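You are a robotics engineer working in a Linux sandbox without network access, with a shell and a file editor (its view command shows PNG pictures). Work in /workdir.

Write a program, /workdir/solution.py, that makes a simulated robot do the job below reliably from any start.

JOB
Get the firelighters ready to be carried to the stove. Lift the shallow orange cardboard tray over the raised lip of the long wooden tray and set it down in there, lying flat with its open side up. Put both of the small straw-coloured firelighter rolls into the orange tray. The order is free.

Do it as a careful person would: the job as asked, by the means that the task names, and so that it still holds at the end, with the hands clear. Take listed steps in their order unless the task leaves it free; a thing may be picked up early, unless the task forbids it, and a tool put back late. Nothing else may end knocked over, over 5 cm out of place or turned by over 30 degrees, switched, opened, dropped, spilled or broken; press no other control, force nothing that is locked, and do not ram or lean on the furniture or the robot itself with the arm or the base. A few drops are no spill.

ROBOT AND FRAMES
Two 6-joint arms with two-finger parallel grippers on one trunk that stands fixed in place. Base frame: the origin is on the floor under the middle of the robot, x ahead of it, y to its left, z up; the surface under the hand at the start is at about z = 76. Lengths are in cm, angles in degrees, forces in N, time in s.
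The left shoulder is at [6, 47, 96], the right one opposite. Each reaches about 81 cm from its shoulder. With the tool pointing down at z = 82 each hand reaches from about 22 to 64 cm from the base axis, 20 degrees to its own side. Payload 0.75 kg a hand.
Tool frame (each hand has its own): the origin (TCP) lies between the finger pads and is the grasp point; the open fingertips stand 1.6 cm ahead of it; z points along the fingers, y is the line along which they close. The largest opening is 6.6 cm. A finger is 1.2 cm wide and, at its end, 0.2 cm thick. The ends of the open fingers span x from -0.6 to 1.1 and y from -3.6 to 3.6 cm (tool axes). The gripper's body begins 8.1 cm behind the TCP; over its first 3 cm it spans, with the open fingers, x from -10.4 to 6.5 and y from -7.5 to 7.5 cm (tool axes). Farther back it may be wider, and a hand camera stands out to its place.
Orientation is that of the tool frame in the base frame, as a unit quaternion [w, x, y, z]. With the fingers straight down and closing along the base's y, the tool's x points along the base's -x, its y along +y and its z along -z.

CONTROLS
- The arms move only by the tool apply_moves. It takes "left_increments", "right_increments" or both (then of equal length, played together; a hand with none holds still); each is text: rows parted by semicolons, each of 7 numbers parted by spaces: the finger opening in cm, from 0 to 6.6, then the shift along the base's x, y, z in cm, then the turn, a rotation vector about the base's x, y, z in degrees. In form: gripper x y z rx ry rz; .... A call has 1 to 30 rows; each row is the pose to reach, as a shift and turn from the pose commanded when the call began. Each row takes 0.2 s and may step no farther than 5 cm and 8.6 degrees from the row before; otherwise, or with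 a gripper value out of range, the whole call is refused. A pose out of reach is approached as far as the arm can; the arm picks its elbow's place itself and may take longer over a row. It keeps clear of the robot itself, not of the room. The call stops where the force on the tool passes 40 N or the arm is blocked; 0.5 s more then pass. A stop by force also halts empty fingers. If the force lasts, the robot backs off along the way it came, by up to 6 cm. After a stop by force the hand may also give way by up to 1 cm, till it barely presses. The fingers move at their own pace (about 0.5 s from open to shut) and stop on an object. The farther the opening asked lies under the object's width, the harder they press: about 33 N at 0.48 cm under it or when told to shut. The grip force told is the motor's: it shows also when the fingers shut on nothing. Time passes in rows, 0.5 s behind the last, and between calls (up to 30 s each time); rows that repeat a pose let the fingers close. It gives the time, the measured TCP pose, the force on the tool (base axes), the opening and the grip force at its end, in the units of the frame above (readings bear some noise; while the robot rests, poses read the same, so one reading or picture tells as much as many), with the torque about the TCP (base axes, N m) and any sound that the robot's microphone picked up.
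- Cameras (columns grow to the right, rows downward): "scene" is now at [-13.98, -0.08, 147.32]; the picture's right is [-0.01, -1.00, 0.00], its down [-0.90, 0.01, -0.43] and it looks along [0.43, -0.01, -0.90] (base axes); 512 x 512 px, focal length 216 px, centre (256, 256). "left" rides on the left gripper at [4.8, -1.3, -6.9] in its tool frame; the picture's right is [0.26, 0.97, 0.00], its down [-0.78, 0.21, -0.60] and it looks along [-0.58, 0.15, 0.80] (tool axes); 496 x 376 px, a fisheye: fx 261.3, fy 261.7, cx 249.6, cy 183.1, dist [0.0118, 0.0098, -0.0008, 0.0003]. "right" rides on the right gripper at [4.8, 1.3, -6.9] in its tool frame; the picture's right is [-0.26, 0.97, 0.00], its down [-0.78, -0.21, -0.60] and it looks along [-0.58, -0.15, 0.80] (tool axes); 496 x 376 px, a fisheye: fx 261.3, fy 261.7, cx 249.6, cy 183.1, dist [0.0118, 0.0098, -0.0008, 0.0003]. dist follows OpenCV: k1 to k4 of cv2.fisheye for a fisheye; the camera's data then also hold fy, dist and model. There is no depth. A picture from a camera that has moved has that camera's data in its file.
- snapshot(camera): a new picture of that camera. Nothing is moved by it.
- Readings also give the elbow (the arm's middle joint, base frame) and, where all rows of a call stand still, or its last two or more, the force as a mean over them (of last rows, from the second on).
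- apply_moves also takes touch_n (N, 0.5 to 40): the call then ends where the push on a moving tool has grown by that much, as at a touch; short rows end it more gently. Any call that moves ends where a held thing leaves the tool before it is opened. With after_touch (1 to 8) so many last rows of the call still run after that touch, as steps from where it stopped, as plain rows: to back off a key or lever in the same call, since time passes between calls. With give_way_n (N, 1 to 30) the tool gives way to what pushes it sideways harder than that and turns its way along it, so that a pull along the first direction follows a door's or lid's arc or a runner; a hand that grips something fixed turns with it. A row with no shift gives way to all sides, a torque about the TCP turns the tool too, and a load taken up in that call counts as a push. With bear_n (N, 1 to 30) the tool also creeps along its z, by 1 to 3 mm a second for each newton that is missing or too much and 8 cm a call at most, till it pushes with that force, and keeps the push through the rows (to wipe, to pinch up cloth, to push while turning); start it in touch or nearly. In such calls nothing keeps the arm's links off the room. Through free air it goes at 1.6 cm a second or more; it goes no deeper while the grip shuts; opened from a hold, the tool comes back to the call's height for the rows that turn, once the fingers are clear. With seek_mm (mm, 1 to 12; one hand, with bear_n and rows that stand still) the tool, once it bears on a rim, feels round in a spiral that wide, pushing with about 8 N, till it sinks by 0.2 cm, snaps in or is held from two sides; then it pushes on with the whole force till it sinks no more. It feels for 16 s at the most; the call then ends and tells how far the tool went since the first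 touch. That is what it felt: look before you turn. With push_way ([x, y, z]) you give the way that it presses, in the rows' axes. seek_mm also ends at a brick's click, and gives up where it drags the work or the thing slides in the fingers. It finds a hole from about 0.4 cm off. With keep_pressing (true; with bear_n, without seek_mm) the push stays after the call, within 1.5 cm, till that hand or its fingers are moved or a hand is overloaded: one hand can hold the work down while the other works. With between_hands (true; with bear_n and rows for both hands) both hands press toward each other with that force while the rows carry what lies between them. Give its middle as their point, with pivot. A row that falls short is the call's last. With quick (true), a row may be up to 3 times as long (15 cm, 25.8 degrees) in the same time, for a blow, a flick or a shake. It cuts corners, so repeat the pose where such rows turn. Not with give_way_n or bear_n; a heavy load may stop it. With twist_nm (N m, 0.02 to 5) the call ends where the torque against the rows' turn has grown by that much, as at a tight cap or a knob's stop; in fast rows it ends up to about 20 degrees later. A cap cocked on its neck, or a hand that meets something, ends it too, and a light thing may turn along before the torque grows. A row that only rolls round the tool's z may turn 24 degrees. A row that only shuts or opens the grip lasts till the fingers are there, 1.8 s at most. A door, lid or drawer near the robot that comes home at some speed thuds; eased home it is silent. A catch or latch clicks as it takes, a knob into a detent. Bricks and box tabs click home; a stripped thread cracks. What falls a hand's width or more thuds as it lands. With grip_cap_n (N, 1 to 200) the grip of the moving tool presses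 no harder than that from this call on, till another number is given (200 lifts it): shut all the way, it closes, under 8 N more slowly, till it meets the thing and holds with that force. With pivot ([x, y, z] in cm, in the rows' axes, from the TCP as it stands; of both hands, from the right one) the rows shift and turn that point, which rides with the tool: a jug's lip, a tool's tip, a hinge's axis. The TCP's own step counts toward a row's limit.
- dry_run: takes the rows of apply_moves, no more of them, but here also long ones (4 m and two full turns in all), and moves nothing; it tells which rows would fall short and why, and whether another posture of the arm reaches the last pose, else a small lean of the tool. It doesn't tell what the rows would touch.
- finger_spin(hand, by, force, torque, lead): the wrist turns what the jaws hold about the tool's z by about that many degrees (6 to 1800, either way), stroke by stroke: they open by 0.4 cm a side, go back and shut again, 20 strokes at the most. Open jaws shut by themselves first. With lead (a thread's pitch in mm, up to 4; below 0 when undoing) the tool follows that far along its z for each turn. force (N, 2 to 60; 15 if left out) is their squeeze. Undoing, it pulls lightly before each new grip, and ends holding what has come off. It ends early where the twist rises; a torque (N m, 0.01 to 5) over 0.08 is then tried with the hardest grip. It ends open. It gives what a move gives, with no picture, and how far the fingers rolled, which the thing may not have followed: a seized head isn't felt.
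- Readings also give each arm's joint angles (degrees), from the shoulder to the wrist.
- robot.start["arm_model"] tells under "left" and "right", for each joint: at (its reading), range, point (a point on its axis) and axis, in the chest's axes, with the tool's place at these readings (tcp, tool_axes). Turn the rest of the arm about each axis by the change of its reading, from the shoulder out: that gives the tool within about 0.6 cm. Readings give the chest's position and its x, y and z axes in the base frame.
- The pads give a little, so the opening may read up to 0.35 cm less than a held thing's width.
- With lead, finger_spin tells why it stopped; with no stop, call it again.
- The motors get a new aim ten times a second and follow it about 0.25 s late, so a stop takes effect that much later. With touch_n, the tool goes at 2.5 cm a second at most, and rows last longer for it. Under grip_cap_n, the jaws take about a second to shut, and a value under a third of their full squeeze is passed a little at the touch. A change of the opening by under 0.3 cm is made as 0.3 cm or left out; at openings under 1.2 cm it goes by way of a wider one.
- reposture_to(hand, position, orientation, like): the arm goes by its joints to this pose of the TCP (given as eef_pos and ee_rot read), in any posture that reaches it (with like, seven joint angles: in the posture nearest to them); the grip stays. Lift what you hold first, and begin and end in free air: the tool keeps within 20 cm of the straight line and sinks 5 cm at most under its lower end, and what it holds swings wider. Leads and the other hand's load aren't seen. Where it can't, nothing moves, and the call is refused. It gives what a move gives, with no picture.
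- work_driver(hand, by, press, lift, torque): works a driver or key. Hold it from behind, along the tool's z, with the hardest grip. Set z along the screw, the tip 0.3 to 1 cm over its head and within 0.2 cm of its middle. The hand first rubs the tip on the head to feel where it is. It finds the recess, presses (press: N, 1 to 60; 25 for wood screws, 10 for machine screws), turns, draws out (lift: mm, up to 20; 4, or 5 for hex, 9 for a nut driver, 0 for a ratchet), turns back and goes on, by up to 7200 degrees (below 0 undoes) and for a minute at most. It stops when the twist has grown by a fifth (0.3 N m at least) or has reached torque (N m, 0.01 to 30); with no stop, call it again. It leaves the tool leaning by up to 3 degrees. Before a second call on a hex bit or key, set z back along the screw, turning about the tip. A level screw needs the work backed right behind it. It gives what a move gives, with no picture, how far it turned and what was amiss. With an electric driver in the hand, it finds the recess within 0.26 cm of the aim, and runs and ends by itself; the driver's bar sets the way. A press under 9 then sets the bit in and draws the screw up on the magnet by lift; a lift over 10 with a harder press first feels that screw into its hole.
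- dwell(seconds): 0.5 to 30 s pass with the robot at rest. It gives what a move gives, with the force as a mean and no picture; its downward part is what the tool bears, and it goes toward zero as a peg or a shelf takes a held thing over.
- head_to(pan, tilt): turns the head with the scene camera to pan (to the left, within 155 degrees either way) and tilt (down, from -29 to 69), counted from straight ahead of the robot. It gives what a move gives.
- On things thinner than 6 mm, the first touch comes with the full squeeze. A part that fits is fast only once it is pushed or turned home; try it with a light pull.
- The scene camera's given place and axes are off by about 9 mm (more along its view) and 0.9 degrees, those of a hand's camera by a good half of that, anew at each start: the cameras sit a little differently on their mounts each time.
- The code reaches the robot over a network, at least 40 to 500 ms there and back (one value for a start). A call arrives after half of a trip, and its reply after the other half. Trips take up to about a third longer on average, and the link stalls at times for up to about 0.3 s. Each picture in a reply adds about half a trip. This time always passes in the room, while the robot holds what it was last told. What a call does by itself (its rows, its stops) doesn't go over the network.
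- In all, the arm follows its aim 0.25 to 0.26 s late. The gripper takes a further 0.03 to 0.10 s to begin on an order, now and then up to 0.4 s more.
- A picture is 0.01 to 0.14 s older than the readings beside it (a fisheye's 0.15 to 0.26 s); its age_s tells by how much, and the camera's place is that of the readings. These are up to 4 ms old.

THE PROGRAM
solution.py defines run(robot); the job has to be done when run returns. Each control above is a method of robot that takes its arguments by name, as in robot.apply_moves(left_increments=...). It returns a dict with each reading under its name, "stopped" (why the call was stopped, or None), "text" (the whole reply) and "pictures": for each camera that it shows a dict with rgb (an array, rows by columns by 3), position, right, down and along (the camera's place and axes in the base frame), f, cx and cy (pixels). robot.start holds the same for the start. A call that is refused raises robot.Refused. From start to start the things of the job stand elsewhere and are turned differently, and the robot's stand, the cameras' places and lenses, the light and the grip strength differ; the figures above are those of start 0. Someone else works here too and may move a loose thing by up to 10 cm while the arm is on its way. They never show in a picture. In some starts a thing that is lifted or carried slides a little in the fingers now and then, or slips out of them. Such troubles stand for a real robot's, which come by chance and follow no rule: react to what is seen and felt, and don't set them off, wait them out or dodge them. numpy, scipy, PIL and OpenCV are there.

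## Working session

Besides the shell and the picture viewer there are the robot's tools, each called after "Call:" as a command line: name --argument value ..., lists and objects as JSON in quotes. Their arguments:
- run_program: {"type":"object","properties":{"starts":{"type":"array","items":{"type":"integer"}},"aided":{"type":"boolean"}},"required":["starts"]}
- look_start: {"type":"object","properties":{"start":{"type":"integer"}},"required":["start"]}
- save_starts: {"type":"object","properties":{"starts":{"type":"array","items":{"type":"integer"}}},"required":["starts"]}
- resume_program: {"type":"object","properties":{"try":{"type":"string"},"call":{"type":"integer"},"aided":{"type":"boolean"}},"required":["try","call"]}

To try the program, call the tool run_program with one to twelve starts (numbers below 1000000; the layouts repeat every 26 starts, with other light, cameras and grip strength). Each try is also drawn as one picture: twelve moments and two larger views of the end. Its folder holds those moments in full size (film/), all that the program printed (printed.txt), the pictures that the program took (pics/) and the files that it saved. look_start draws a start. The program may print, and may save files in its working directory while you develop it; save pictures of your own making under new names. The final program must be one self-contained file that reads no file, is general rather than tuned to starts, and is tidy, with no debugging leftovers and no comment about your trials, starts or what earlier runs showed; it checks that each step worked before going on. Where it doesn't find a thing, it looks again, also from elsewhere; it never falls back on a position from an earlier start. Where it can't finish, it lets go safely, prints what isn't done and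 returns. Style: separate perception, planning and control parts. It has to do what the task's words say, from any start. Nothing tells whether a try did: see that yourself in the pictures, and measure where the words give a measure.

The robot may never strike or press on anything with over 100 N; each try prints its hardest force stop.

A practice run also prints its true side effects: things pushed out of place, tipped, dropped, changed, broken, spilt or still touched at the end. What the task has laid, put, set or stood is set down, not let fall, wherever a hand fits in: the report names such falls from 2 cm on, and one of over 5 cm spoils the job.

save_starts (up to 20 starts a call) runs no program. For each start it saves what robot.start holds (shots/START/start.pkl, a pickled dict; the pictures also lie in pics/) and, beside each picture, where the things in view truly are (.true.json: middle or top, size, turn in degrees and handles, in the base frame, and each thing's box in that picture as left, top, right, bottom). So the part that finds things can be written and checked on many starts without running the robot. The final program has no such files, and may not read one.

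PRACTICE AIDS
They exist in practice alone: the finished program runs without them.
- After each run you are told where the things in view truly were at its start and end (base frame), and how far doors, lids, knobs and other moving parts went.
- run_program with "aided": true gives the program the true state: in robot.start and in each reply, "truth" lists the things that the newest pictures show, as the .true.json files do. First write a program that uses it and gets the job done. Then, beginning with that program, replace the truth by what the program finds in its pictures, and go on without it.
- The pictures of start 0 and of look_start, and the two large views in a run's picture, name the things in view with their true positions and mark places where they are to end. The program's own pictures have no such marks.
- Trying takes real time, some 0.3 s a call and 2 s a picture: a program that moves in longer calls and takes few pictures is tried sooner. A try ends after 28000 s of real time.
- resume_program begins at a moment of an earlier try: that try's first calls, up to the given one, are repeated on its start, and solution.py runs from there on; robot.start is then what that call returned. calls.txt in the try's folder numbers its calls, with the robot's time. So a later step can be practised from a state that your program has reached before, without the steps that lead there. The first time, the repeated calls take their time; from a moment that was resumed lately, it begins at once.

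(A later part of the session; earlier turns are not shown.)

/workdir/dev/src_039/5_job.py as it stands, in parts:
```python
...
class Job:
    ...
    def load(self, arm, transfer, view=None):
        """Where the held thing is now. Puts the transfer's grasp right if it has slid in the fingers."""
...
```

Call:
run_program --starts '[93,95,96,97,98,99,100,101,102,103,104,105]'

```text
start 93: the program ran to its end; ended at 177 s after 101 calls; force stops 3, the hardest at 40 N; side effects: none; picture: runs/039_start93/film.png
truly, at the start (base frame, cm): firelighter carton middle [33.9, -12.7, 77.0], turned 46.0 degrees; kindling tray middle [44.5, 17.7, 78.5], turned -89.0 degrees; firelighter middle [29.7, 5.9, 77.3], turned -26.0 degrees; firelighter middle [30.9, 12.4, 77.3], turned -143.0 degrees; photo slide middle [50.0, -13.5, 76.1], turned -90.0 degrees; photo slide middle [50.0, -20.0, 76.1], turned -89.0 degrees; money jar lid middle [59.9, -32.0, 89.8], turned to -0.0 degrees (shut 0.0, open 110.0); money jar zero button middle [63.0, -32.0, 90.9], slid to -0.0 (shut 0.0, open 0.2); photo slide middle [57.0, -13.5, 76.1], turned -92.0 degrees; photo slide middle [57.0, -20.0, 76.1], turned -87.0 degrees; counting money jar middle [60.5, -32.0, 83.0], turned -90.0 degrees; battery tester button middle [52.0, 38.0, 78.4], slid to -0.0 (shut 0.0, open 0.2); coin middle [49.0, -41.0, 76.1], turned -30.0 degrees; slide viewer switch middle [66.9, 2.5, 84.9], turned to -0.0 degrees (shut 0.0, open 24.0); coin middle [53.0, -41.0, 76.1], turned -30.0 degrees; slide viewer middle [64.3, 0.0, 80.2], turned 90.0 degrees
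truly, at the end (base frame, cm): firelighter carton middle [44.3, 17.8, 77.8], turned 92.0 degrees; kindling tray middle [44.5, 17.7, 78.5], turned -89.0 degrees; firelighter middle [44.7, 15.0, 78.5], turned 2.0 degrees; firelighter middle [44.7, 20.7, 78.5], turned 0.0 degrees; tin of metal polish middle [31.0, -59.0, 77.1], turned -90.0 degrees; coin middle [49.0, -41.0, 76.1], turned -30.0 degrees; coin middle [49.5, -44.6, 76.1], turned -30.0 degrees; coin middle [48.5, -48.2, 76.1], turned -30.0 degrees; money jar lid middle [59.9, -32.0, 89.8], turned to -0.0 degrees (shut 0.0, open 110.0); battery tester middle [54.0, 40.0, 77.3], turned -90.0 degrees; coin middle [53.0, -41.0, 76.1], turned -30.0 degrees; coin middle [53.8, -44.6, 76.1], turned -30.0 degrees; coin middle [52.9, -48.2, 76.1], turned -30.0 degrees; money jar zero button middle [63.0, -32.0, 90.9], slid to -0.0 (shut 0.0, open 0.2); photo slide middle [50.0, -20.0, 76.1], turned -89.0 degrees; counting money jar middle [60.5, -32.0, 83.0], turned -90.0 degrees
truly, parts that move: money jar lid turns from 0 (shut) to 110 (open) degrees: -0 at the start, -0 to -0 on the way, -0 at the end; money jar zero button slides from 0 (shut) to 2 (open) mm: -0 at the start, -0 to -0 on the way, -0 at the end; battery tester button slides from 0 (shut) to 2 (open) mm: -0 at the start, -0 to -0 on the way, -0 at the end; slide viewer switch turns from 0 (shut) to 24 (open) degrees: -0 at the start, -0 to -0 on the way, -0 at the end; music box lid turns from 0 (shut) to 95 (open) degrees: -0 at the start, -0 to -0 on the way, -0 at the end; lighter trigger slides from 0 (shut) to 4 (open) mm: -0 at the start, -0 to -0 on the way, -0 at the end
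Looking again: the left hand was stopped in row 11 (left hand): the force on the tool passed its limit at 40 N (the readings are from after the stop); the commanded pose is now the measured one
Looking again: the left hand was stopped in row 2 (left hand): the force on the tool passed its limit at 40 N (the readings are from after the stop); the commanded pose is now the measured one
Looking again: the left hand was stopped in row 4 (left hand): the force on the tool passed its limit at 40 N (the readings are from after the stop); the commanded pose is now the measured one
Looking again: the orange tray is not where it was expected
Done: the orange tray lies in the wooden tray with both rolls in it.

start 95: the program ran to its end; ended at 145 s after 84 calls; force stops 0; side effects: none; picture: runs/039_start95/film.png
truly, at the start (base frame, cm): firelighter carton middle [46.2, -12.3, 77.0], turned 91.0 degrees; kindling tray middle [48.0, 14.0, 78.5], turned 90.0 degrees; firelighter middle [27.8, -8.4, 77.3], turned -144.0 degrees; firelighter middle [30.2, 1.8, 77.3], turned 128.0 degrees; photo slide middle [55.0, -18.5, 76.1], turned -90.0 degrees; photo slide middle [55.0, -25.0, 76.1], turned -89.0 degrees; battery tester button middle [57.0, 33.0, 78.4], slid to -0.0 (shut 0.0, open 0.2); photo slide middle [62.0, -18.5, 76.1], turned -92.0 degrees; money jar lid middle [64.9, -37.0, 89.8], turned to -0.0 degrees (shut 0.0, open 110.0); photo slide middle [62.0, -25.0, 76.1], turned -87.0 degrees; battery tester middle [59.0, 35.0, 77.3], turned -90.0 degrees; money jar zero button middle [68.0, -37.0, 90.9], slid to -0.0 (shut 0.0, open 0.2); rechargeable battery middle [66.0, 27.0, 76.7], turned 180.0 degrees
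truly, at the end (base frame, cm): firelighter carton middle [47.0, 15.4, 77.8], turned 89.0 degrees; kindling tray middle [48.0, 14.0, 78.5], turned 90.0 degrees; firelighter middle [46.3, 18.7, 78.5], turned -1.0 degrees; firelighter middle [46.5, 12.2, 78.5], turned 177.0 degrees; tin of metal polish middle [36.0, -64.0, 77.1], turned -90.0 degrees; coin middle [54.0, -46.0, 76.1], turned -30.0 degrees; coin middle [54.5, -49.6, 76.1], turned -30.0 degrees; lantern crank middle [38.0, 71.0, 79.4], turned to 0.0 degrees (shut 0.0, open 360.0); coin middle [53.5, -53.2, 76.1], turned -30.0 degrees; money jar lid middle [64.9, -37.0, 89.8], turned to -0.0 degrees (shut 0.0, open 110.0); battery tester middle [59.0, 35.0, 77.3], turned -90.0 degrees; photo slide middle [55.0, -25.0, 76.1], turned -89.0 degrees; coin middle [58.0, -46.0, 76.1], turned -30.0 degrees
truly, parts that move: battery tester button slides from 0 (shut) to 2 (open) mm: -0 at the start, -0 to -0 on the way, -0 at the end; money jar lid turns from 0 (shut) to 110 (open) degrees: -0 at the start, -0 to -0 on the way, -0 at the end; money jar zero button slides from 0 (shut) to 2 (open) mm: -0 at the start, -0 to -0 on the way, -0 at the end; lantern crank turns from 0 (shut) to 360 (open) degrees: 0 at the start, 0 to 0 on the way, 0 at the end; slide viewer switch turns from 0 (shut) to 24 (open) degrees: -0 at the start, -0 to -0 on the way, -0 at the end; lighter trigger slides from 0 (shut) to 4 (open) mm: -0 at the start, -0 to -0 on the way, -0 at the end
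Done: the orange tray lies in the wooden tray with both rolls in it.

start 96: the program ran to its end; ended at 112 s after 66 calls; force stops 0; side effects: none; picture: runs/039_start96/film.png
truly, at the start (base frame, cm): firelighter carton middle [45.2, -7.2, 77.0], turned -104.0 degrees; kindling tray middle [50.8, 20.9, 78.5], turned -99.0 degrees; firelighter middle [29.9, -1.3, 77.3], turned -82.0 degrees; firelighter middle [34.1, 15.7, 77.3], turned -70.0 degrees; photo slide middle [55.0, -8.5, 76.1], turned -90.0 degrees; photo slide middle [55.0, -15.0, 76.1], turned -89.0 degrees; photo slide middle [62.0, -8.5, 76.1], turned -92.0 degrees; photo slide middle [62.0, -15.0, 76.1], turned -87.0 degrees; money jar lid middle [64.9, -27.0, 89.8], turned to -0.0 degrees (shut 0.0, open 110.0); slide viewer switch middle [71.9, 7.5, 84.9], turned to -0.0 degrees (shut 0.0, open 24.0); money jar zero button middle [68.0, -27.0, 90.9], slid to -0.0 (shut 0.0, open 0.2); counting money jar middle [65.5, -27.0, 83.0], turned -90.0 degrees; slide viewer middle [69.3, 5.0, 80.2], turned 90.0 degrees; battery tester middle [59.0, 45.0, 77.3], turned -90.0 degrees; rechargeable battery middle [66.0, 37.0, 76.7], turned 180.0 degrees; coin middle [58.0, -36.0, 76.1], turned -30.0 degrees
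truly, at the end (base frame, cm): firelighter carton middle [49.0, 21.8, 77.8], turned -101.0 degrees; kindling tray middle [50.8, 20.9, 78.5], turned -99.0 degrees; firelighter middle [48.3, 18.6, 78.5], turned -12.0 degrees; firelighter middle [50.0, 24.3, 78.5], turned -11.0 degrees; tin of metal polish middle [36.0, -54.0, 77.1], turned -90.0 degrees; coin middle [53.5, -43.2, 76.1], turned -30.0 degrees; coin middle [54.0, -36.0, 76.1], turned -30.0 degrees; felt polishing block middle [37.0, -67.0, 78.9], turned -90.0 degrees; coin middle [54.5, -39.6, 76.1], turned -30.0 degrees; battery tester button middle [57.0, 43.0, 78.4], slid to -0.0 (shut 0.0, open 0.2); coin middle [58.0, -36.0, 76.1], turned -30.0 degrees; coin middle [57.9, -43.2, 76.1], turned -30.0 degrees; battery tester middle [59.0, 45.0, 77.3], turned -90.0 degrees; music box lid middle [57.9, -58.0, 83.5], turned to -0.0 degrees (shut 0.0, open 95.0); coin middle [58.8, -39.6, 76.1], turned -30.0 degrees; money jar lid middle [64.9, -27.0, 89.8], turned to -0.0 degrees (shut 0.0, open 110.0)
truly, parts that move: money jar lid turns from 0 (shut) to 110 (open) degrees: -0 at the start, -0 to -0 on the way, -0 at the end; slide viewer switch turns from 0 (shut) to 24 (open) degrees: -0 at the start, -0 to -0 on the way, -0 at the end; money jar zero button slides from 0 (shut) to 2 (open) mm: -0 at the start, -0 to -0 on the way, -0 at the end; music box lid turns from 0 (shut) to 95 (open) degrees: -0 at the start, -0 to -0 on the way, -0 at the end; lighter trigger slides from 0 (shut) to 4 (open) mm: -0 at the start, -0 to -0 on the way, -0 at the end; battery tester button slides from 0 (shut) to 2 (open) mm: -0 at the start, -0 to -0 on the way, -0 at the end
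Done: the orange tray lies in the wooden tray with both rolls in it.

start 97: the program ran to its end; ended at 448 s after 246 calls; force stops 0; side effects: none; picture: runs/039_start97/film.png
truly, at the start (base frame, cm): firelighter carton middle [55.0, 0.8, 77.0], turned -40.0 degrees; kindling tray middle [46.7, 21.8, 78.5], turned -177.0 degrees; firelighter middle [41.7, -15.7, 77.3], turned -179.0 degrees; firelighter middle [43.3, 2.2, 77.3], turned -90.0 degrees; photo slide middle [65.0, -18.5, 76.1], turned -90.0 degrees; photo slide middle [65.0, -25.0, 76.1], turned -89.0 degrees
truly, at the end (base frame, cm): firelighter carton middle [44.1, 23.7, 77.8], turned 3.0 degrees; kindling tray middle [46.7, 21.8, 78.5], turned -177.0 degrees; firelighter middle [40.6, 23.8, 78.5], turned -87.0 degrees; firelighter middle [46.1, 23.7, 78.5], turned -87.0 degrees; tin of metal polish middle [46.0, -64.0, 77.1], turned -90.0 degrees
truly, parts that move: slide viewer switch turns from 0 (shut) to 24 (open) degrees: -0 at the start, -0 to -0 on the way, -0 at the end; money jar lid turns from 0 (shut) to 110 (open) degrees: -0 at the start, -0 to -0 on the way, -0 at the end; money jar zero button slides from 0 (shut) to 2 (open) mm: -0 at the start, -0 to -0 on the way, -0 at the end; battery tester button slides from 0 (shut) to 2 (open) mm: -0 at the start, -0 to -0 on the way, -0 at the end; lighter trigger slides from 0 (shut) to 4 (open) mm: -0 at the start, -0 to -0 on the way, -0 at the end; nutcracker lever turns from 0 (shut) to 61 (open) degrees: -0 at the start, -0 to -0 on the way, -0 at the end; lantern crank turns from 0 (shut) to 360 (open) degrees: 0 at the start, 0 to 0 on the way, 0 at the end
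Looking again: the orange tray is not where it was expected
Done: the orange tray lies in the wooden tray with both rolls in it.

start 98: the program ran to its end; ended at 217 s after 112 calls; force stops 0; side effects: none; picture: runs/039_start98/film.png
truly, at the start (base frame, cm): firelighter carton middle [46.2, -15.5, 77.0], turned 84.0 degrees; kindling tray middle [45.6, 15.5, 78.5], turned 13.0 degrees; firelighter middle [33.7, -13.0, 77.3], turned 15.0 degrees; firelighter middle [28.4, -1.6, 77.3], turned -126.0 degrees; photo slide middle [55.0, -18.5, 76.1], turned -90.0 degrees; photo slide middle [55.0, -25.0, 76.1], turned -89.0 degrees; slide viewer switch middle [71.9, -2.5, 84.9], turned to -0.0 degrees (shut 0.0, open 24.0); slide viewer middle [69.3, -5.0, 80.2], turned 90.0 degrees; photo slide middle [62.0, -18.5, 76.1], turned -92.0 degrees; battery tester middle [59.0, 35.0, 77.3], turned -90.0 degrees; rechargeable battery middle [66.0, 27.0, 76.7], turned 180.0 degrees; money jar lid middle [64.9, -37.0, 89.8], turned to -0.0 degrees (shut 0.0, open 110.0); photo slide middle [62.0, -25.0, 76.1], turned -87.0 degrees; money jar zero button middle [68.0, -37.0, 90.9], slid to -0.0 (shut 0.0, open 0.2)
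truly, at the end (base frame, cm): firelighter carton middle [43.5, 16.6, 77.8], turned 11.0 degrees; kindling tray middle [45.6, 15.5, 78.5], turned 13.0 degrees; firelighter middle [40.4, 16.3, 78.5], turned 101.0 degrees; firelighter middle [46.3, 16.7, 78.5], turned -79.0 degrees; tin of metal polish middle [36.0, -64.0, 77.1], turned -90.0 degrees; coin middle [54.0, -46.0, 76.1], turned -30.0 degrees; battery tester button middle [57.0, 33.0, 78.4], slid to -0.0 (shut 0.0, open 0.2); coin middle [54.5, -49.6, 76.1], turned -30.0 degrees; coin middle [53.5, -53.2, 76.1], turned -30.0 degrees; money jar lid middle [64.9, -37.0, 89.8], turned to -0.0 degrees (shut 0.0, open 110.0); photo slide middle [55.0, -25.0, 76.1], turned -89.0 degrees; lantern crank middle [38.0, 71.0, 79.4], turned to 0.0 degrees (shut 0.0, open 360.0); battery tester middle [59.0, 35.0, 77.3], turned -90.0 degrees; coin middle [58.0, -46.0, 76.1], turned -30.0 degrees
truly, parts that move: slide viewer switch turns from 0 (shut) to 24 (open) degrees: -0 at the start, -0 to -0 on the way, -0 at the end; money jar lid turns from 0 (shut) to 110 (open) degrees: -0 at the start, -0 to -0 on the way, -0 at the end; money jar zero button slides from 0 (shut) to 2 (open) mm: -0 at the start, -0 to -0 on the way, -0 at the end; lantern crank turns from 0 (shut) to 360 (open) degrees: 0 at the start, 0 to 0 on the way, 0 at the end; battery tester button slides from 0 (shut) to 2 (open) mm: -0 at the start, -0 to -0 on the way, -0 at the end
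Looking again: the orange tray is not where it was expected
Done: the orange tray lies in the wooden tray with both rolls in it.

start 99: the program ran to its end; ended at 146 s after 68 calls; force stops 0; side effects: none; picture: runs/039_start99/film.png
truly, at the start (base frame, cm): firelighter carton middle [38.8, -10.9, 77.0], turned -1.0 degrees; kindling tray middle [43.0, 14.0, 78.5], turned 90.0 degrees; firelighter middle [25.5, 3.8, 77.3], turned 13.0 degrees; firelighter middle [30.6, 14.1, 77.3], turned -97.0 degrees; photo slide middle [50.0, -18.5, 76.1], turned -90.0 degrees; photo slide middle [50.0, -25.0, 76.1], turned -89.0 degrees; battery tester middle [54.0, 35.0, 77.3], turned -90.0 degrees; rechargeable battery middle [61.0, 27.0, 76.7], turned -180.0 degrees; slide viewer switch middle [66.9, -2.5, 84.9], turned to -0.0 degrees (shut 0.0, open 24.0); photo slide middle [57.0, -18.5, 76.1], turned -92.0 degrees; slide viewer middle [64.3, -5.0, 80.2], turned 90.0 degrees; rechargeable battery middle [65.0, 27.0, 76.7], turned -180.0 degrees; photo slide middle [57.0, -25.0, 76.1], turned -87.0 degrees
truly, at the end (base frame, cm): firelighter carton middle [42.8, 14.4, 77.8], turned 91.0 degrees; kindling tray middle [43.0, 14.0, 78.5], turned 90.0 degrees; firelighter middle [42.3, 11.8, 78.5], turned -179.0 degrees; firelighter middle [42.8, 17.7, 78.5], turned 2.0 degrees; tin of metal polish middle [31.0, -64.0, 77.1], turned -90.0 degrees; coin middle [49.0, -46.0, 76.1], turned -30.0 degrees; money jar lid middle [59.9, -37.0, 89.8], turned to -0.0 degrees (shut 0.0, open 110.0); coin middle [49.6, -49.6, 76.1], turned -30.0 degrees; coin middle [48.6, -53.2, 76.1], turned -30.0 degrees; battery tester middle [54.0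, 35.0, 77.3], turned -90.0 degrees; photo slide middle [50.0, -25.0, 76.1], turned -89.0 degrees; coin middle [53.1, -46.0, 76.1], turned -30.0 degrees; money jar zero button middle [63.0, -37.0, 90.9], slid to -0.0 (shut 0.0, open 0.2); coin middle [53.8, -49.6, 76.1], turned -30.0 degrees; lantern crank middle [33.0, 71.1, 79.4], turned to 0.0 degrees (shut 0.0, open 360.0); counting money jar middle [60.5, -37.0, 83.0], turned -90.0 degrees
truly, parts that move: slide viewer switch turns from 0 (shut) to 24 (open) degrees: -0 at the start, -0 to -0 on the way, -0 at the end; lantern crank turns from 0 (shut) to 360 (open) degrees: 0 at the start, 0 to 0 on the way, 0 at the end; nutcracker lever turns from 0 (shut) to 61 (open) degrees: -0 at the start, -0 to -0 on the way, -0 at the end; money jar lid turns from 0 (shut) to 110 (open) degrees: -0 at the start, -0 to -0 on the way, -0 at the end; money jar zero button slides from 0 (shut) to 2 (open) mm: -0 at the start, -0 to -0 on the way, -0 at the end; battery tester button slides from 0 (shut) to 2 (open) mm: -0 at the start, -0 to -0 on the way, -0 at the end; lighter trigger slides from 0 (shut) to 4 (open) mm: -0 at the start, -0 to -0 on the way, -0 at the end
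Done: the orange tray lies in the wooden tray with both rolls in it.

start 100: the program ran to its end; ended at 178 s after 87 calls; force stops 0; side effects: none; picture: runs/039_start100/film.png
truly, at the start (base frame, cm): firelighter carton middle [37.2, -11.4, 77.0], turned -166.0 degrees; kindling tray middle [48.5, 17.4, 78.5], turned 94.0 degrees; firelighter middle [35.4, -1.8, 77.3], turned 13.0 degrees; firelighter middle [25.8, 9.4, 77.3], turned 176.0 degrees; battery tester button middle [52.0, 38.0, 78.4], slid to -0.0 (shut 0.0, open 0.2); slide viewer switch middle [66.9, 2.5, 84.9], turned to -0.0 degrees (shut 0.0, open 24.0); slide viewer middle [64.3, 0.0, 80.2], turned 90.0 degrees; rechargeable battery middle [61.0, 32.0, 76.7], turned -180.0 degrees; battery tester middle [54.0, 40.0, 77.3], turned -90.0 degrees; photo slide middle [50.0, -13.5, 76.1], turned -90.0 degrees; rechargeable battery middle [65.0, 32.0, 76.7], turned -180.0 degrees; photo slide middle [57.0, -13.5, 76.1], turned -92.0 degrees; photo slide middle [50.0, -20.0, 76.1], turned -89.0 degrees; photo slide middle [57.0, -20.0, 76.1], turned -87.0 degrees; money jar lid middle [59.9, -32.0, 89.8], turned to -0.0 degrees (shut 0.0, open 110.0)
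truly, at the end (base frame, cm): firelighter carton middle [46.6, 19.3, 77.8], turned -82.0 degrees; kindling tray middle [48.5, 17.4, 78.5], turned 94.0 degrees; firelighter middle [46.9, 16.7, 78.5], turned 7.0 degrees; firelighter middle [46.6, 22.3, 78.5], turned 7.0 degrees; tin of metal polish middle [31.0, -59.0, 77.1], turned -90.0 degrees; coin middle [49.0, -41.0, 76.1], turned -30.0 degrees; coin middle [49.6, -44.6, 76.1], turned -30.0 degrees; coin middle [48.6, -48.2, 76.1], turned -30.0 degrees; money jar lid middle [59.9, -32.0, 89.8], turned to -0.0 degrees (shut 0.0, open 110.0); coin middle [53.0, -41.0, 76.1], turned -30.0 degrees; battery tester middle [54.0, 40.0, 77.3], turned -90.0 degrees; coin middle [53.8, -44.6, 76.1], turned -30.0 degrees; coin middle [52.9, -48.2, 76.1], turned -30.0 degrees; money jar zero button middle [63.0, -32.0, 90.9], slid to -0.0 (shut 0.0, open 0.2); photo slide middle [50.0, -20.0, 76.1], turned -89.0 degrees; counting money jar middle [60.5, -32.0, 83.0], turned -90.0 degrees
truly, parts that move: battery tester button slides from 0 (shut) to 2 (open) mm: -0 at the start, -0 to -0 on the way, -0 at the end; slide viewer switch turns from 0 (shut) to 24 (open) degrees: -0 at the start, -0 to -0 on the way, -0 at the end; money jar lid turns from 0 (shut) to 110 (open) degrees: -0 at the start, -0 to -0 on the way, -0 at the end; money jar zero button slides from 0 (shut) to 2 (open) mm: -0 at the start, -0 to -0 on the way, -0 at the end; music box lid turns from 0 (shut) to 95 (open) degrees: -0 at the start, -0 to -0 on the way, -0 at the end
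Looking again: the firelighter roll has slipped out of the fingers
Done: the orange tray lies in the wooden tray with both rolls in it.

start 101: the program ran to its end; ended at 140 s after 71 calls; force stops 0; side effects: none; picture: runs/039_start101/film.png
truly, at the start (base frame, cm): firelighter carton middle [47.2, -14.6, 77.0], turned -1.0 degrees; kindling tray middle [43.0, 9.0, 78.5], turned 90.0 degrees; firelighter middle [27.7, -4.4, 77.3], turned 46.0 degrees; firelighter middle [31.1, 10.6, 77.3], turned -63.0 degrees; photo slide middle [50.0, -23.5, 76.1], turned -90.0 degrees; battery tester button middle [52.0, 28.0, 78.4], slid to -0.0 (shut 0.0, open 0.2); photo slide middle [50.0, -30.0, 76.1], turned -89.0 degrees; photo slide middle [57.0, -23.5, 76.1], turned -92.0 degrees
truly, at the end (base frame, cm): firelighter carton middle [42.2, 6.4, 77.8], turned 89.0 degrees; kindling tray middle [43.0, 9.0, 78.5], turned 90.0 degrees; firelighter middle [41.6, 10.0, 78.5], turned 180.0 degrees; firelighter middle [42.2, 3.2, 78.5], turned -180.0 degrees; money jar lid middle [59.9, -42.0, 89.8], turned to -0.0 degrees (shut 0.0, open 110.0); photo slide middle [50.0, -30.0, 76.1], turned -89.0 degrees; lantern crank middle [33.0, 66.0, 79.4], turned to 0.0 degrees (shut 0.0, open 360.0); coin middle [49.0, -51.0, 76.1], turned -30.0 degrees; photo slide middle [50.0, -23.5, 76.1], turned -90.0 degrees; coin middle [49.5, -54.6, 76.1], turned -30.0 degrees; tin of metal polish middle [31.0, -69.0, 77.1], turned -90.0 degrees; money jar zero button middle [63.0, -42.0, 90.9], slid to -0.0 (shut 0.0, open 0.2); battery tester middle [54.0, 30.0, 77.3], turned -90.0 degrees; coin middle [48.5, -58.2, 76.1], turned -30.0 degrees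; coin middle [53.0, -51.0, 76.1], turned -30.0 degrees; wind-up lantern middle [33.0, 73.0, 86.9], turned -90.0 degrees
truly, parts that move: battery tester button slides from 0 (shut) to 2 (open) mm: -0 at the start, -0 to -0 on the way, -0 at the end; lantern crank turns from 0 (shut) to 360 (open) degrees: 0 at the start, 0 to 0 on the way, 0 at the end; nutcracker lever turns from 0 (shut) to 61 (open) degrees: -0 at the start, -0 to -0 on the way, -0 at the end; lantern switch turns from 0 (shut) to 24 (open) degrees: -0 at the start, -0 to -0 on the way, -0 at the end; money jar lid turns from 0 (shut) to 110 (open) degrees: -0 at the start, -0 to -0 on the way, -0 at the end; money jar zero button slides from 0 (shut) to 2 (open) mm: -0 at the start, -0 to -0 on the way, -0 at the end; slide viewer switch turns from 0 (shut) to 24 (open) degrees: -0 at the start, -0 to -0 on the way, -0 at the end
Done: the orange tray lies in the wooden tray with both rolls in it.

start 102: the program ran to its end; ended at 133 s after 68 calls; force stops 0; side effects: none; picture: runs/039_start102/film.png
truly, at the start (base frame, cm): firelighter carton middle [47.5, -12.8, 77.0], turned 75.0 degrees; kindling tray middle [49.4, 19.8, 78.5], turned 175.0 degrees; firelighter middle [40.4, -0.3, 77.3], turned -72.0 degrees; firelighter middle [42.4, 6.9, 77.3], turned 169.0 degrees; photo slide middle [65.0, -18.5, 76.1], turned -90.0 degrees; photo slide middle [65.0, -25.0, 76.1], turned -89.0 degrees
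truly, at the end (base frame, cm): firelighter carton middle [47.6, 20.5, 77.8], turned 175.0 degrees; kindling tray middle [49.4, 19.8, 78.5], turned 175.0 degrees; firelighter middle [50.6, 20.1, 78.5], turned -95.0 degrees; firelighter middle [44.5, 21.0, 78.5], turned 85.0 degrees; tin of metal polish middle [46.0, -64.0, 77.1], turned -90.0 degrees
truly, parts that move: battery tester button slides from 0 (shut) to 2 (open) mm: -0 at the start, -0 to -0 on the way, -0 at the end; slide viewer switch turns from 0 (shut) to 24 (open) degrees: -0 at the start, -0 to -0 on the way, -0 at the end; money jar lid turns from 0 (shut) to 110 (open) degrees: -0 at the start, -0 to -0 on the way, -0 at the end; money jar zero button slides from 0 (shut) to 2 (open) mm: -0 at the start, -0 to -0 on the way, -0 at the end
Done: the orange tray lies in the wooden tray with both rolls in it.

start 103: the program ran to its end; ended at 179 s after 89 calls; force stops 0; side effects: none; picture: runs/039_start103/film.png
truly, at the start (base frame, cm): firelighter carton middle [40.8, -14.5, 77.0], turned -51.0 degrees; kindling tray middle [49.1, 12.1, 78.5], turned -102.0 degrees; firelighter middle [29.3, -8.5, 77.3], turned -97.0 degrees; firelighter middle [29.1, 0.8, 77.3], turned 99.0 degrees; photo slide middle [55.0, -18.5, 76.1], turned -90.0 degrees; photo slide middle [55.0, -25.0, 76.1], turned -89.0 degrees; money jar lid middle [64.9, -37.0, 89.8], turned to -0.0 degrees (shut 0.0, open 110.0); photo slide middle [62.0, -18.5, 76.1], turned -92.0 degrees; photo slide middle [62.0, -25.0, 76.1], turned -87.0 degrees; money jar zero button middle [68.0, -37.0, 90.9], slid to -0.0 (shut 0.0, open 0.2); counting money jar middle [65.5, -37.0, 83.0], turned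 -90.0 degrees; battery tester button middle [57.0, 33.0, 78.4], slid to -0.0 (shut 0.0, open 0.2); coin middle [54.0, -46.0, 76.1], turned -30.0 degrees; battery tester middle [59.0, 35.0, 77.3], turned -90.0 degrees; coin middle [58.0, -46.0, 76.1], turned -30.0 degrees; slide viewer middle [69.3, -5.0, 80.2], turned 90.0 degrees
truly, at the end (base frame, cm): firelighter carton middle [48.1, 12.8, 77.8], turned -102.0 degrees; kindling tray middle [49.1, 12.1, 78.5], turned -102.0 degrees; firelighter middle [48.2, 15.8, 78.5], turned -13.0 degrees; firelighter middle [47.1, 9.9, 78.5], turned 168.0 degrees; tin of metal polish middle [36.0, -64.0, 77.1], turned -90.0 degrees; coin middle [54.0, -46.0, 76.1], turned -30.0 degrees; battery tester button middle [57.0, 33.0, 78.4], slid to -0.0 (shut 0.0, open 0.2); coin middle [54.5, -49.6, 76.1], turned -30.0 degrees; coin middle [53.5, -53.2, 76.1], turned -30.0 degrees; money jar lid middle [64.9, -37.0, 89.8], turned to -0.0 degrees (shut 0.0, open 110.0); lantern crank middle [38.0, 71.0, 79.4], turned to 0.0 degrees (shut 0.0, open 360.0); photo slide middle [55.0, -25.0, 76.1], turned -89.0 degrees; battery tester middle [59.0, 35.0, 77.3], turned -90.0 degrees; coin middle [58.0, -46.0, 76.1], turned -30.0 degrees
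truly, parts that move: money jar lid turns from 0 (shut) to 110 (open) degrees: -0 at the start, -0 to -0 on the way, -0 at the end; money jar zero button slides from 0 (shut) to 2 (open) mm: -0 at the start, -0 to -0 on the way, -0 at the end; battery tester button slides from 0 (shut) to 2 (open) mm: -0 at the start, -0 to -0 on the way, -0 at the end; slide viewer switch turns from 0 (shut) to 24 (open) degrees: -0 at the start, -0 to -0 on the way, -0 at the end; lantern crank turns from 0 (shut) to 360 (open) degrees: 0 at the start, 0 to 0 on the way, 0 at the end; lighter trigger slides from 0 (shut) to 4 (open) mm: -0 at the start, -0 to -0 on the way, -0 at the end
Done: the orange tray lies in the wooden tray with both rolls in it.

start 104: the program ran to its end; ended at 161 s after 97 calls; force stops 0; side effects: none; picture: runs/039_start104/film.png
truly, at the start (base frame, cm): firelighter carton middle [37.9, -13.1, 77.0], turned 138.0 degrees; kindling tray middle [43.9, 15.3, 78.5], turned 73.0 degrees; firelighter middle [25.7, -3.2, 77.3], turned -114.0 degrees; firelighter middle [27.4, 7.5, 77.3], turned 9.0 degrees; photo slide middle [50.0, -20.0, 76.1], turned -89.0 degrees; money jar lid middle [59.9, -32.0, 89.8], turned to -0.0 degrees (shut 0.0, open 110.0); photo slide middle [50.0, -13.5, 76.1], turned -90.0 degrees; money jar zero button middle [63.0, -32.0, 90.9], slid to -0.0 (shut 0.0, open 0.2); photo slide middle [57.0, -20.0, 76.1], turned -87.0 degrees; counting money jar middle [60.5, -32.0, 83.0], turned -90.0 degrees; photo slide middle [57.0, -13.5, 76.1], turned -92.0 degrees; coin middle [49.0, -41.0, 76.1], turned -30.0 degrees; coin middle [53.0, -41.0, 76.1], turned -30.0 degrees; coin middle [49.5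, -44.6, 76.1], turned -30.0 degrees; coin middle [57.1, -41.0, 76.1], turned -30.0 degrees; slide viewer switch middle [66.9, 2.5, 84.9], turned to -0.0 degrees (shut 0.0, open 24.0)
truly, at the end (base frame, cm): firelighter carton middle [43.2, 15.3, 77.8], turned -108.0 degrees; kindling tray middle [43.9, 15.3, 78.5], turned 73.0 degrees; firelighter middle [41.9, 12.6, 78.5], turned -19.0 degrees; firelighter middle [44.0, 18.1, 78.5], turned -17.0 degrees; tin of metal polish middle [31.0, -59.0, 77.1], turned -90.0 degrees; coin middle [49.0, -41.0, 76.1], turned -30.0 degrees; battery tester button middle [52.0, 38.0, 78.4], slid to -0.0 (shut 0.0, open 0.2); coin middle [49.5, -44.6, 76.1], turned -30.0 degrees; coin middle [48.5, -48.2, 76.1], turned -30.0 degrees; money jar lid middle [59.9, -32.0, 89.8], turned to -0.0 degrees (shut 0.0, open 110.0); battery tester middle [54.0, 40.0, 77.3], turned -90.0 degrees; coin middle [53.0, -41.0, 76.1], turned -30.0 degrees; coin middle [53.8, -44.6, 76.1], turned -30.0 degrees; coin middle [52.9, -48.2, 76.1], turned -30.0 degrees; money jar zero button middle [63.0, -32.0, 90.9], slid to -0.0 (shut 0.0, open 0.2); photo slide middle [50.0, -20.0, 76.1], turned -89.0 degrees
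truly, parts that move: money jar lid turns from 0 (shut) to 110 (open) degrees: -0 at the start, -0 to -0 on the way, -0 at the end; money jar zero button slides from 0 (shut) to 2 (open) mm: -0 at the start, -0 to -0 on the way, -0 at the end; slide viewer switch turns from 0 (shut) to 24 (open) degrees: -0 at the start, -0 to -0 on the way, -0 at the end; music box lid turns from 0 (shut) to 95 (open) degrees: -0 at the start, -0 to -0 on the way, -0 at the end; battery tester button slides from 0 (shut) to 2 (open) mm: -0 at the start, -0 to -0 on the way, -0 at the end
Done: the orange tray lies in the wooden tray with both rolls in it.

start 105: the program ran to its end; ended at 166 s after 74 calls; force stops 0; side effects: none; picture: runs/039_start105/film.png
truly, at the start (base frame, cm): firelighter carton middle [43.0, -5.0, 77.0], turned -180.0 degrees; kindling tray middle [45.0, 17.0, 78.5], turned 84.0 degrees; firelighter middle [31.7, -9.9, 77.3], turned 110.0 degrees; firelighter middle [29.5, 9.3, 77.3], turned -144.0 degrees; photo slide middle [50.0, -13.5, 76.1], turned -90.0 degrees; photo slide middle [50.0, -20.0, 76.1], turned -89.0 degrees; money jar lid middle [59.9, -32.0, 89.8], turned to -0.0 degrees (shut 0.0, open 110.0); photo slide middle [57.0, -13.5, 76.1], turned -92.0 degrees; photo slide middle [57.0, -20.0, 76.1], turned -87.0 degrees; money jar zero button middle [63.0, -32.0, 90.9], slid to -0.0 (shut 0.0, open 0.2); counting money jar middle [60.5, -32.0, 83.0], turned -90.0 degrees; battery tester button middle [52.0, 38.0, 78.4], slid to -0.0 (shut 0.0, open 0.2); slide viewer switch middle [66.9, 2.5, 84.9], turned to -0.0 degrees (shut 0.0, open 24.0); slide viewer middle [64.3, 0.0, 80.2], turned 90.0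 degrees; coin middle [49.0, -41.0, 76.1], turned -30.0 degrees; battery tester middle [54.0, 40.0, 77.3], turned -90.0 degrees
truly, at the end (base frame, cm): firelighter carton middle [43.9, 17.0, 77.8], turned 84.0 degrees; kindling tray middle [45.0, 17.0, 78.5], turned 84.0 degrees; firelighter middle [43.1, 14.0, 78.5], turned 173.0 degrees; firelighter middle [44.2, 20.1, 78.5], turned -7.0 degrees; tin of metal polish middle [31.0, -59.0, 77.1], turned -90.0 degrees; coin middle [49.0, -41.0, 76.1], turned -30.0 degrees; coin middle [49.5, -44.6, 76.1], turned -30.0 degrees; coin middle [48.5, -48.2, 76.1], turned -30.0 degrees; battery tester button middle [52.0, 38.0, 78.4], slid to -0.0 (shut 0.0, open 0.2); money jar lid middle [59.9, -32.0, 89.8], turned to -0.0 degrees (shut 0.0, open 110.0); coin middle [53.0, -41.0, 76.1], turned -30.0 degrees; battery tester middle [54.0, 40.0, 77.3], turned -90.0 degrees; coin middle [53.8, -44.6, 76.1], turned -30.0 degrees; coin middle [52.9, -48.2, 76.1], turned -30.0 degrees; money jar zero button middle [63.0, -32.0, 90.9], slid to -0.0 (shut 0.0, open 0.2); photo slide middle [50.0, -20.0, 76.1], turned -89.0 degrees
truly, parts that move: money jar lid turns from 0 (shut) to 110 (open) degrees: -0 at the start, -0 to -0 on the way, -0 at the end; money jar zero button slides from 0 (shut) to 2 (open) mm: -0 at the start, -0 to -0 on the way, -0 at the end; battery tester button slides from 0 (shut) to 2 (open) mm: -0 at the start, -0 to -0 on the way, -0 at the end; slide viewer switch turns from 0 (shut) to 24 (open) degrees: -0 at the start, -0 to -0 on the way, -0 at the end; lighter trigger slides from 0 (shut) to 4 (open) mm: -0 at the start, -0 to -0 on the way, -0 at the end; music box lid turns from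 0 (shut) to 95 (open) degrees: -0 at the start, -0 to -0 on the way, -0 at the end
Looking again: the orange tray is not where it was expected
Done: the orange tray lies in the wooden tray with both rolls in it.
```

View /workdir/runs/039_start93/film.png

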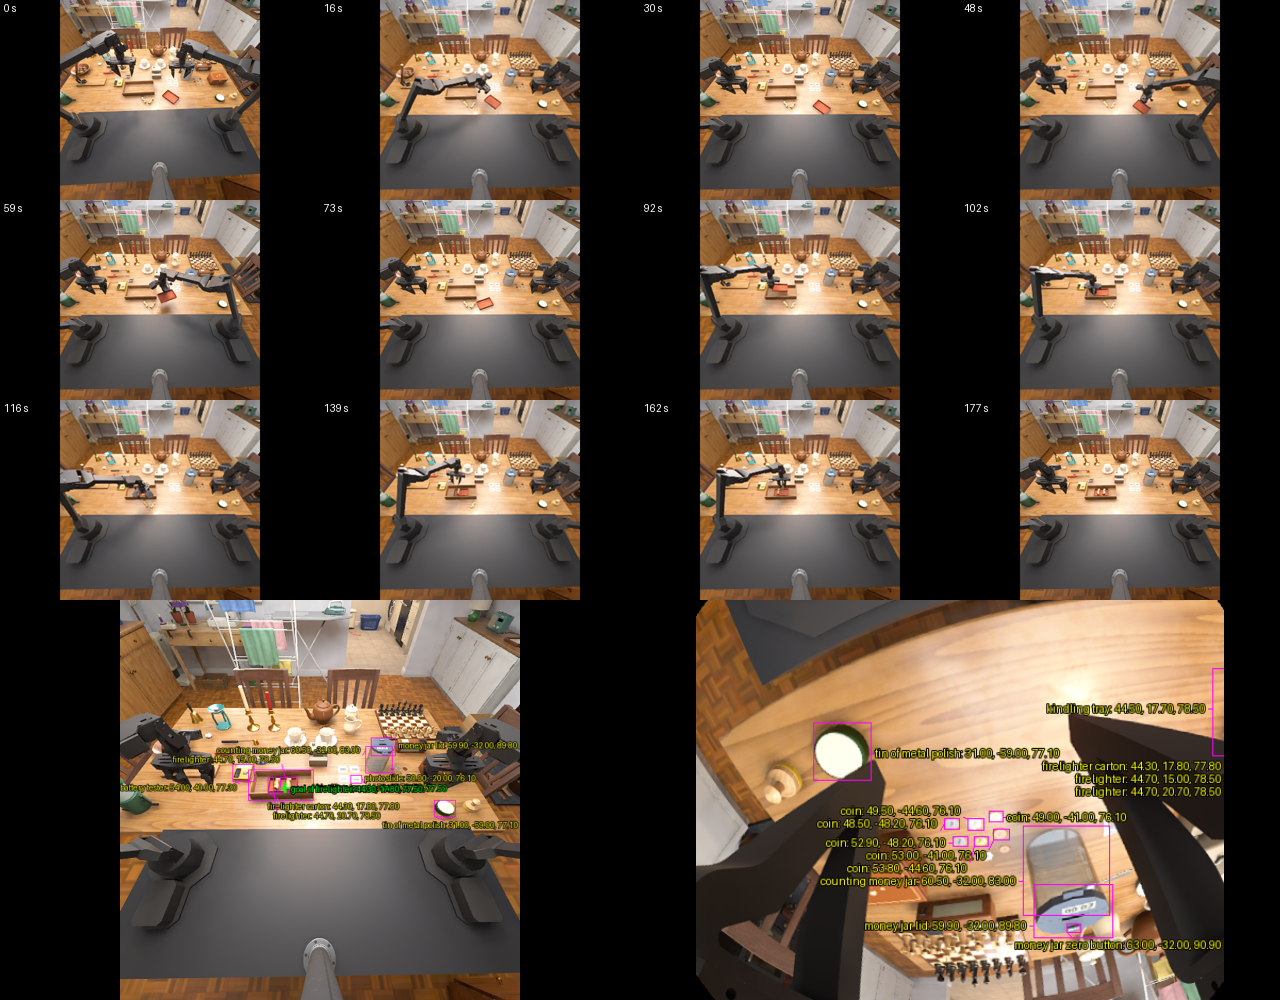

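```bash
cd /workdir; cmp solution.py dev/final_039.py && echo same; ls runs/039_start93 runs/039_start93/pics | head -70 | tr '\n' ' '; echo; cut -c1-200 runs/039_start93/calls.txt | head -60; cat src/4_arm.py
```

```text
same
runs/039_start93: calls.txt film film.png pics printed.txt solution.py  runs/039_start93/pics: 000_left.json 000_left.png 000_right.json 000_right.png 000_scene.json 000_scene.png 005_scene.json 005_scene.png 008_left.json 008_left.png 010_left.json 010_left.png 018_scene.json 018_scene.png 021_right.json 021_right.png 023_scene.json 023_scene.png 025_right.json 025_right.png 028_right.json 028_right.png 033_right.json 033_right.png 035_right.json 035_right.png 037_scene.json 037_scene.png 039_right.json 039_right.png 040_scene.json 040_scene.png 042_right.json 042_right.png 047_scene.json 047_scene.png 050_left.json 050_left.png 052_left.json 052_left.png 057_left.json 057_left.png 059_left.json 059_left.png 062_left.json 062_left.png 063_scene.json 063_scene.png 065_left.json 065_left.png 066_scene.json 066_scene.png 068_left.json 068_left.png 073_left.json 073_left.png 076_scene.json 076_scene.png 080_left.json 080_left.png 082_left.json 
1 2.4 s apply_moves
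2 4.9 s apply_moves
3 6.0 s head_to
4 6.1 s snapshot
5 15.8 s apply_moves
6 15.9 s snapshot
7 18.2 s apply_moves
8 18.3 s snapshot
9 22.1 s apply_moves
10 23.1 s apply_moves
11 24.4 s apply_moves
12 26.0 s apply_moves
13 29.8 s apply_moves
14 29.9 s snapshot
15 36.3 s apply_moves
16 36.4 s snapshot
17 40.8 s apply_moves
18 40.9 s snapshot
19 45.6 s apply_moves
20 45.7 s snapshot
21 48.0 s apply_moves
22 48.1 s snapshot
23 50.4 s apply_moves
24 53.3 s apply_moves
25 55.3 s apply_moves
26 55.4 s snapshot
27 58.3 s apply_moves
28 58.4 s snapshot
29 58.5 s snapshot
30 61.3 s apply_moves
31 61.4 s snapshot
32 61.6 s snapshot
33 64.5 s apply_moves
34 64.6 s snapshot
35 66.3 s apply_moves
36 68.5 s apply_moves
37 72.5 s apply_moves
38 72.6 s snapshot
39 77.8 s apply_moves
40 77.9 s snapshot
41 80.2 s apply_moves
42 80.3 s snapshot
43 82.6 s apply_moves
44 85.5 s apply_moves
45 87.3 s apply_moves
46 87.4 s snapshot
47 88.9 s apply_moves
48 89.0 s snapshot
49 92.5 s apply_moves
50 92.6 s snapshot
51 92.7 s snapshot
52 95.6 s apply_moves
53 95.7 s snapshot
54 95.9 s snapshot
55 100.6 s apply_moves
56 100.7 s snapshot
57 101.9 s apply_moves
58 104.1 s apply_moves
59 105.7 s apply_moves
60 105.8 s snapshot


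# ======================================================================================
# Control: the arms
# ======================================================================================

ROWS_PER_CALL = 21
TRAVEL_STEP, CARRY_STEP, FINE_STEP = 3.5, 2.5, 0.6    # longest shift of a row
TURN_STEP = 8.0
RISE_LAG = 2.4          # friction keeps a rising tool about this far below its command
RUN_UP = 3.5
TOUCH_N = 24.0          # friction alone changes the force reading by nearly this much
BEARING_N = 10.0        # an upward force that friction does not explain


class Setback(Exception):
    """A step did not work out; the table has to be looked at anew."""


class Link:
    """The robot's controls, and its newest readings."""

    def __init__(self, robot):
        self.robot, self.readings = robot, robot.start
        self.offset = np.zeros(3)    # from where the head camera places a thing to where the arms find it

    def call(self, control, **arguments):
        try:
            reply = getattr(self.robot, control)(**arguments)
        except self.robot.Refused as refusal:
            raise Setback(f"{control} was refused: {refusal}") from refusal
        if "left_eef_pos" in reply:
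            self.readings = reply
        return reply

    def picture(self, camera):
        return self.call("snapshot", camera=camera)["pictures"][camera]


class Arm:
    """Moves one tool to poses in the scene's frame, allowing for the way it trails its command."""

    def __init__(self, link, hand):
        self.link, self.hand = link, hand
        self.reach = Reach(link.readings["arm_model"][hand], np.array(link.readings["chest position"]))
        self.command = self.reading
        self.opening = WIDE_OPEN
        self.trail = np.zeros(6)    # from the command to the tool, as last seen after coming down

    @property
    def reading(self):
        w, x, y, z = self.link.readings[f"{self.hand}_ee_rot"]
        turn = Rotation.from_quat([x, y, z, w]).as_rotvec(degrees=True)
        return pose(self.link.readings[f"{self.hand}_eef_pos"], turn)

    @property
    def pose(self):
        return shifted(self.reading, -self.link.offset)

    @property
    def height(self):
        return self.pose[2, 3]

    @property
    def gap(self):
        return self.link.readings[f"{self.hand}_finger_gap"]

    @property
    def lift_force(self):
        return self.link.readings[f"{self.hand}_contact_force"][2]

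    def rows(self, poses):
        steps = (difference(self.command, target) for target in poses)
        text = "; ".join(" ".join(f"{value:.3f}" for value in (self.opening, *step)) for step in steps)
        return {f"{self.hand}_increments": text}

    def leg(self, start, end, step):
        """Poses for the rows from start to end, easing in and out."""
        probe = self.reach.way(start, end, np.linspace(0, 1, 13))
        parts = np.array([difference(a, b) for a, b in zip(probe, probe[1:])])
        count = 12 * max(norm(parts[:, :3]).max() / step, norm(parts[:, 3:]).max() / TURN_STEP)
        speeds = np.concatenate([[0.35, 0.7], np.ones(max(int(np.ceil(count - 2.1)), 0)), [0.7, 0.35]])
        return self.reach.way(start, end, np.cumsum(speeds) / speeds.sum())

    def follow(self, stations, step, **options):
        """Lead the command from station to station. Tells whether it got to the last."""
        stations = self.reach.eased(np.array(stations))
        way = np.concatenate([self.leg(start, end, step) for start, end in zip([self.command, *stations], stations)])
        for poses in np.array_split(way, int(np.ceil(len(way) / ROWS_PER_CALL))):
            reply = self.link.call("apply_moves", **self.rows(poses), **options)
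            stop = reply["stopped"] or ""
            if not stop and "out of reach" not in reply["text"]:
                self.command = poses[-1]
                continue
            rests = [self.reading] if "now the measured" in stop else [self.command, *poses]
            self.command = min(rests, key=lambda rest: norm(difference(rest, self.reading) / [1, 1, 1, 10, 10, 10]))
            if "held thing" in stop and self.gap > SHUT:    # it has only shifted in the fingers
                return self.follow(stations, step, **options)
            if stop and "touch_n" not in options:
                raise Setback(f"the {self.hand} hand was {stop}")
            return False
        return True

    def command_for(self, target):
        return displaced(shifted(target, self.link.offset), -self.trail)

    def go(self, target, step=TRAVEL_STEP):
        self.follow([self.command_for(target)], step)

    def come_down(self, target, step=CARRY_STEP, run_up=RUN_UP, **options):
        """Arrive from straight above, so that friction leaves the tool off its command as it did the last time."""
        command = self.command_for(target)
        if self.follow([shifted(command, run_up * UP), command] if run_up else [command], step, **options):
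            self.trail = difference(self.command, self.reading)

    def settle(self, target):
        """Come down slowly to the target, or till the tool bears on something. Tells the height left."""
        for options in 2 * [{"touch_n": TOUCH_N}] + 3 * [{}]:    # friction may end a move like a touch
            self.come_down(target, FINE_STEP, run_up=0, **options)
            if self.height < target[2, 3] + 0.35 or self.lift_force > BEARING_N:
                break
        return self.height - target[2, 3]

    def rise(self, height, step=CARRY_STEP):
        """Go straight up to at least this height, as far as the arm reaches."""
        for _ in range(3):
            missing = height - self.height
            by = max(height + RISE_LAG - self.command[2, 3], missing)
            if missing < 0.3 or not self.follow([shifted(self.command, by * UP)], step):
                break

    def grip(self, opening, **options):
        self.opening = opening
        self.link.call("apply_moves", **self.rows([self.command]), **options)
```

```bash
cd /workdir && python - <<'EOF'
import cv2,json,numpy as np
d='runs/039_start93/pics/'
ims=[]
for n in ('005_scene','018_scene'):
    im=cv2.imread(d+n+'.png'); ims.append(cv2.resize(im[120:308,132:380],(496,376),interpolation=cv2.INTER_CUBIC))
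ims.append(cv2.imread(d+'021_right.png'))
for n in ('008_left','010_left'):
    ims.append(cv2.imread(d+n+'.png')); j=json.load(open(d+n+'.json')); print(n,{k:j[k] for k in j if k in('position','along','right','down')})
ims.append(cv2.imread(d+'025_right.png'))
cv2.imwrite('v/a.png',np.vstack([np.hstack(ims[:3]),np.hstack(ims[3:])]))
EOF
ls runs/039_start93/film; cat runs/039_start93/printed.txt | cut -c1-150; awk '{print $1,$2,$4}' runs/039_start97/calls.txt | wc -l; ls runs/039_start97/pics | grep png | tr '\n' ' '
```

```text
008_left {'position': [32.31, -1.04, 92.16], 'right': [0.5063, 0.8559, -0.1052], 'down': [0.5149, -0.2022, 0.8331], 'along': [0.6918, -0.4759, -0.5431]}
010_left {'position': [31.93, -4.31, 86.57], 'right': [0.519, 0.8498, -0.092], 'down': [0.5049, -0.2179, 0.8352], 'along': [0.6897, -0.48, -0.5421]}
00_0s.png
01_16s.png
02_30s.png
03_48s.png
04_59s.png
05_73s.png
06_92s.png
07_102s.png
08_116s.png
09_139s.png
10_162s.png
11_177s.png
Looking again: the left hand was stopped in row 11 (left hand): the force on the tool passed its limit at 40 N (the readings are from after the stop);
Looking again: the left hand was stopped in row 2 (left hand): the force on the tool passed its limit at 40 N (the readings are from after the stop); 
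Looking again: the left hand was stopped in row 4 (left hand): the force on the tool passed its limit at 40 N (the readings are from after the stop); 
Looking again: the orange tray is not where it was expected
Done: the orange tray lies in the wooden tray with both rolls in it.
246
000_left.png 000_right.png 000_scene.png 005_scene.png 008_scene.png 010_scene.png 012_scene.png 015_right.png 017_right.png 024_right.png 026_right.png 028_scene.png 030_right.png 031_scene.png 033_right.png 040_scene.png 043_left.png 045_left.png 051_scene.png 055_left.png 057_left.png 064_left.png 066_left.png 069_left.png 070_scene.png 072_left.png 073_scene.png 075_left.png 080_left.png 083_scene.png 085_scene.png 087_scene.png 089_scene.png 091_left.png 094_left.png 100_left.png 102_left.png 108_left.png 112_scene.png 114_scene.png 116_scene.png 118_scene.png 120_left.png 122_left.png 125_left.png 130_left.png 133_left.png 138_left.png 143_scene.png 145_scene.png 147_scene.png 149_scene.png 151_left.png 153_left.png 159_left.png 161_left.png 167_left.png 170_scene.png 172_scene.png 174_scene.png 176_scene.png 178_left.png 180_left.png 186_left.png 188_left.png 193_left.png 197_scene.png 199_scene.png 201_scene.png 203_scene.png 205_left.png 208_left.png 211_left.png 215_left.png 217_left.png 219_left.png 222_right.png 226_left.png 228_left.png 231_right.png 234_scene.png 236_right.png 238_right.png 244_right.png 245_scene.png 247_right.png 248_scene.png 253_scene.png 255_left.png 257_scene.png 259_left.png 261_left.png 266_left.png 269_left.png 271_left.png 276_left.png 278_scene.png 
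```

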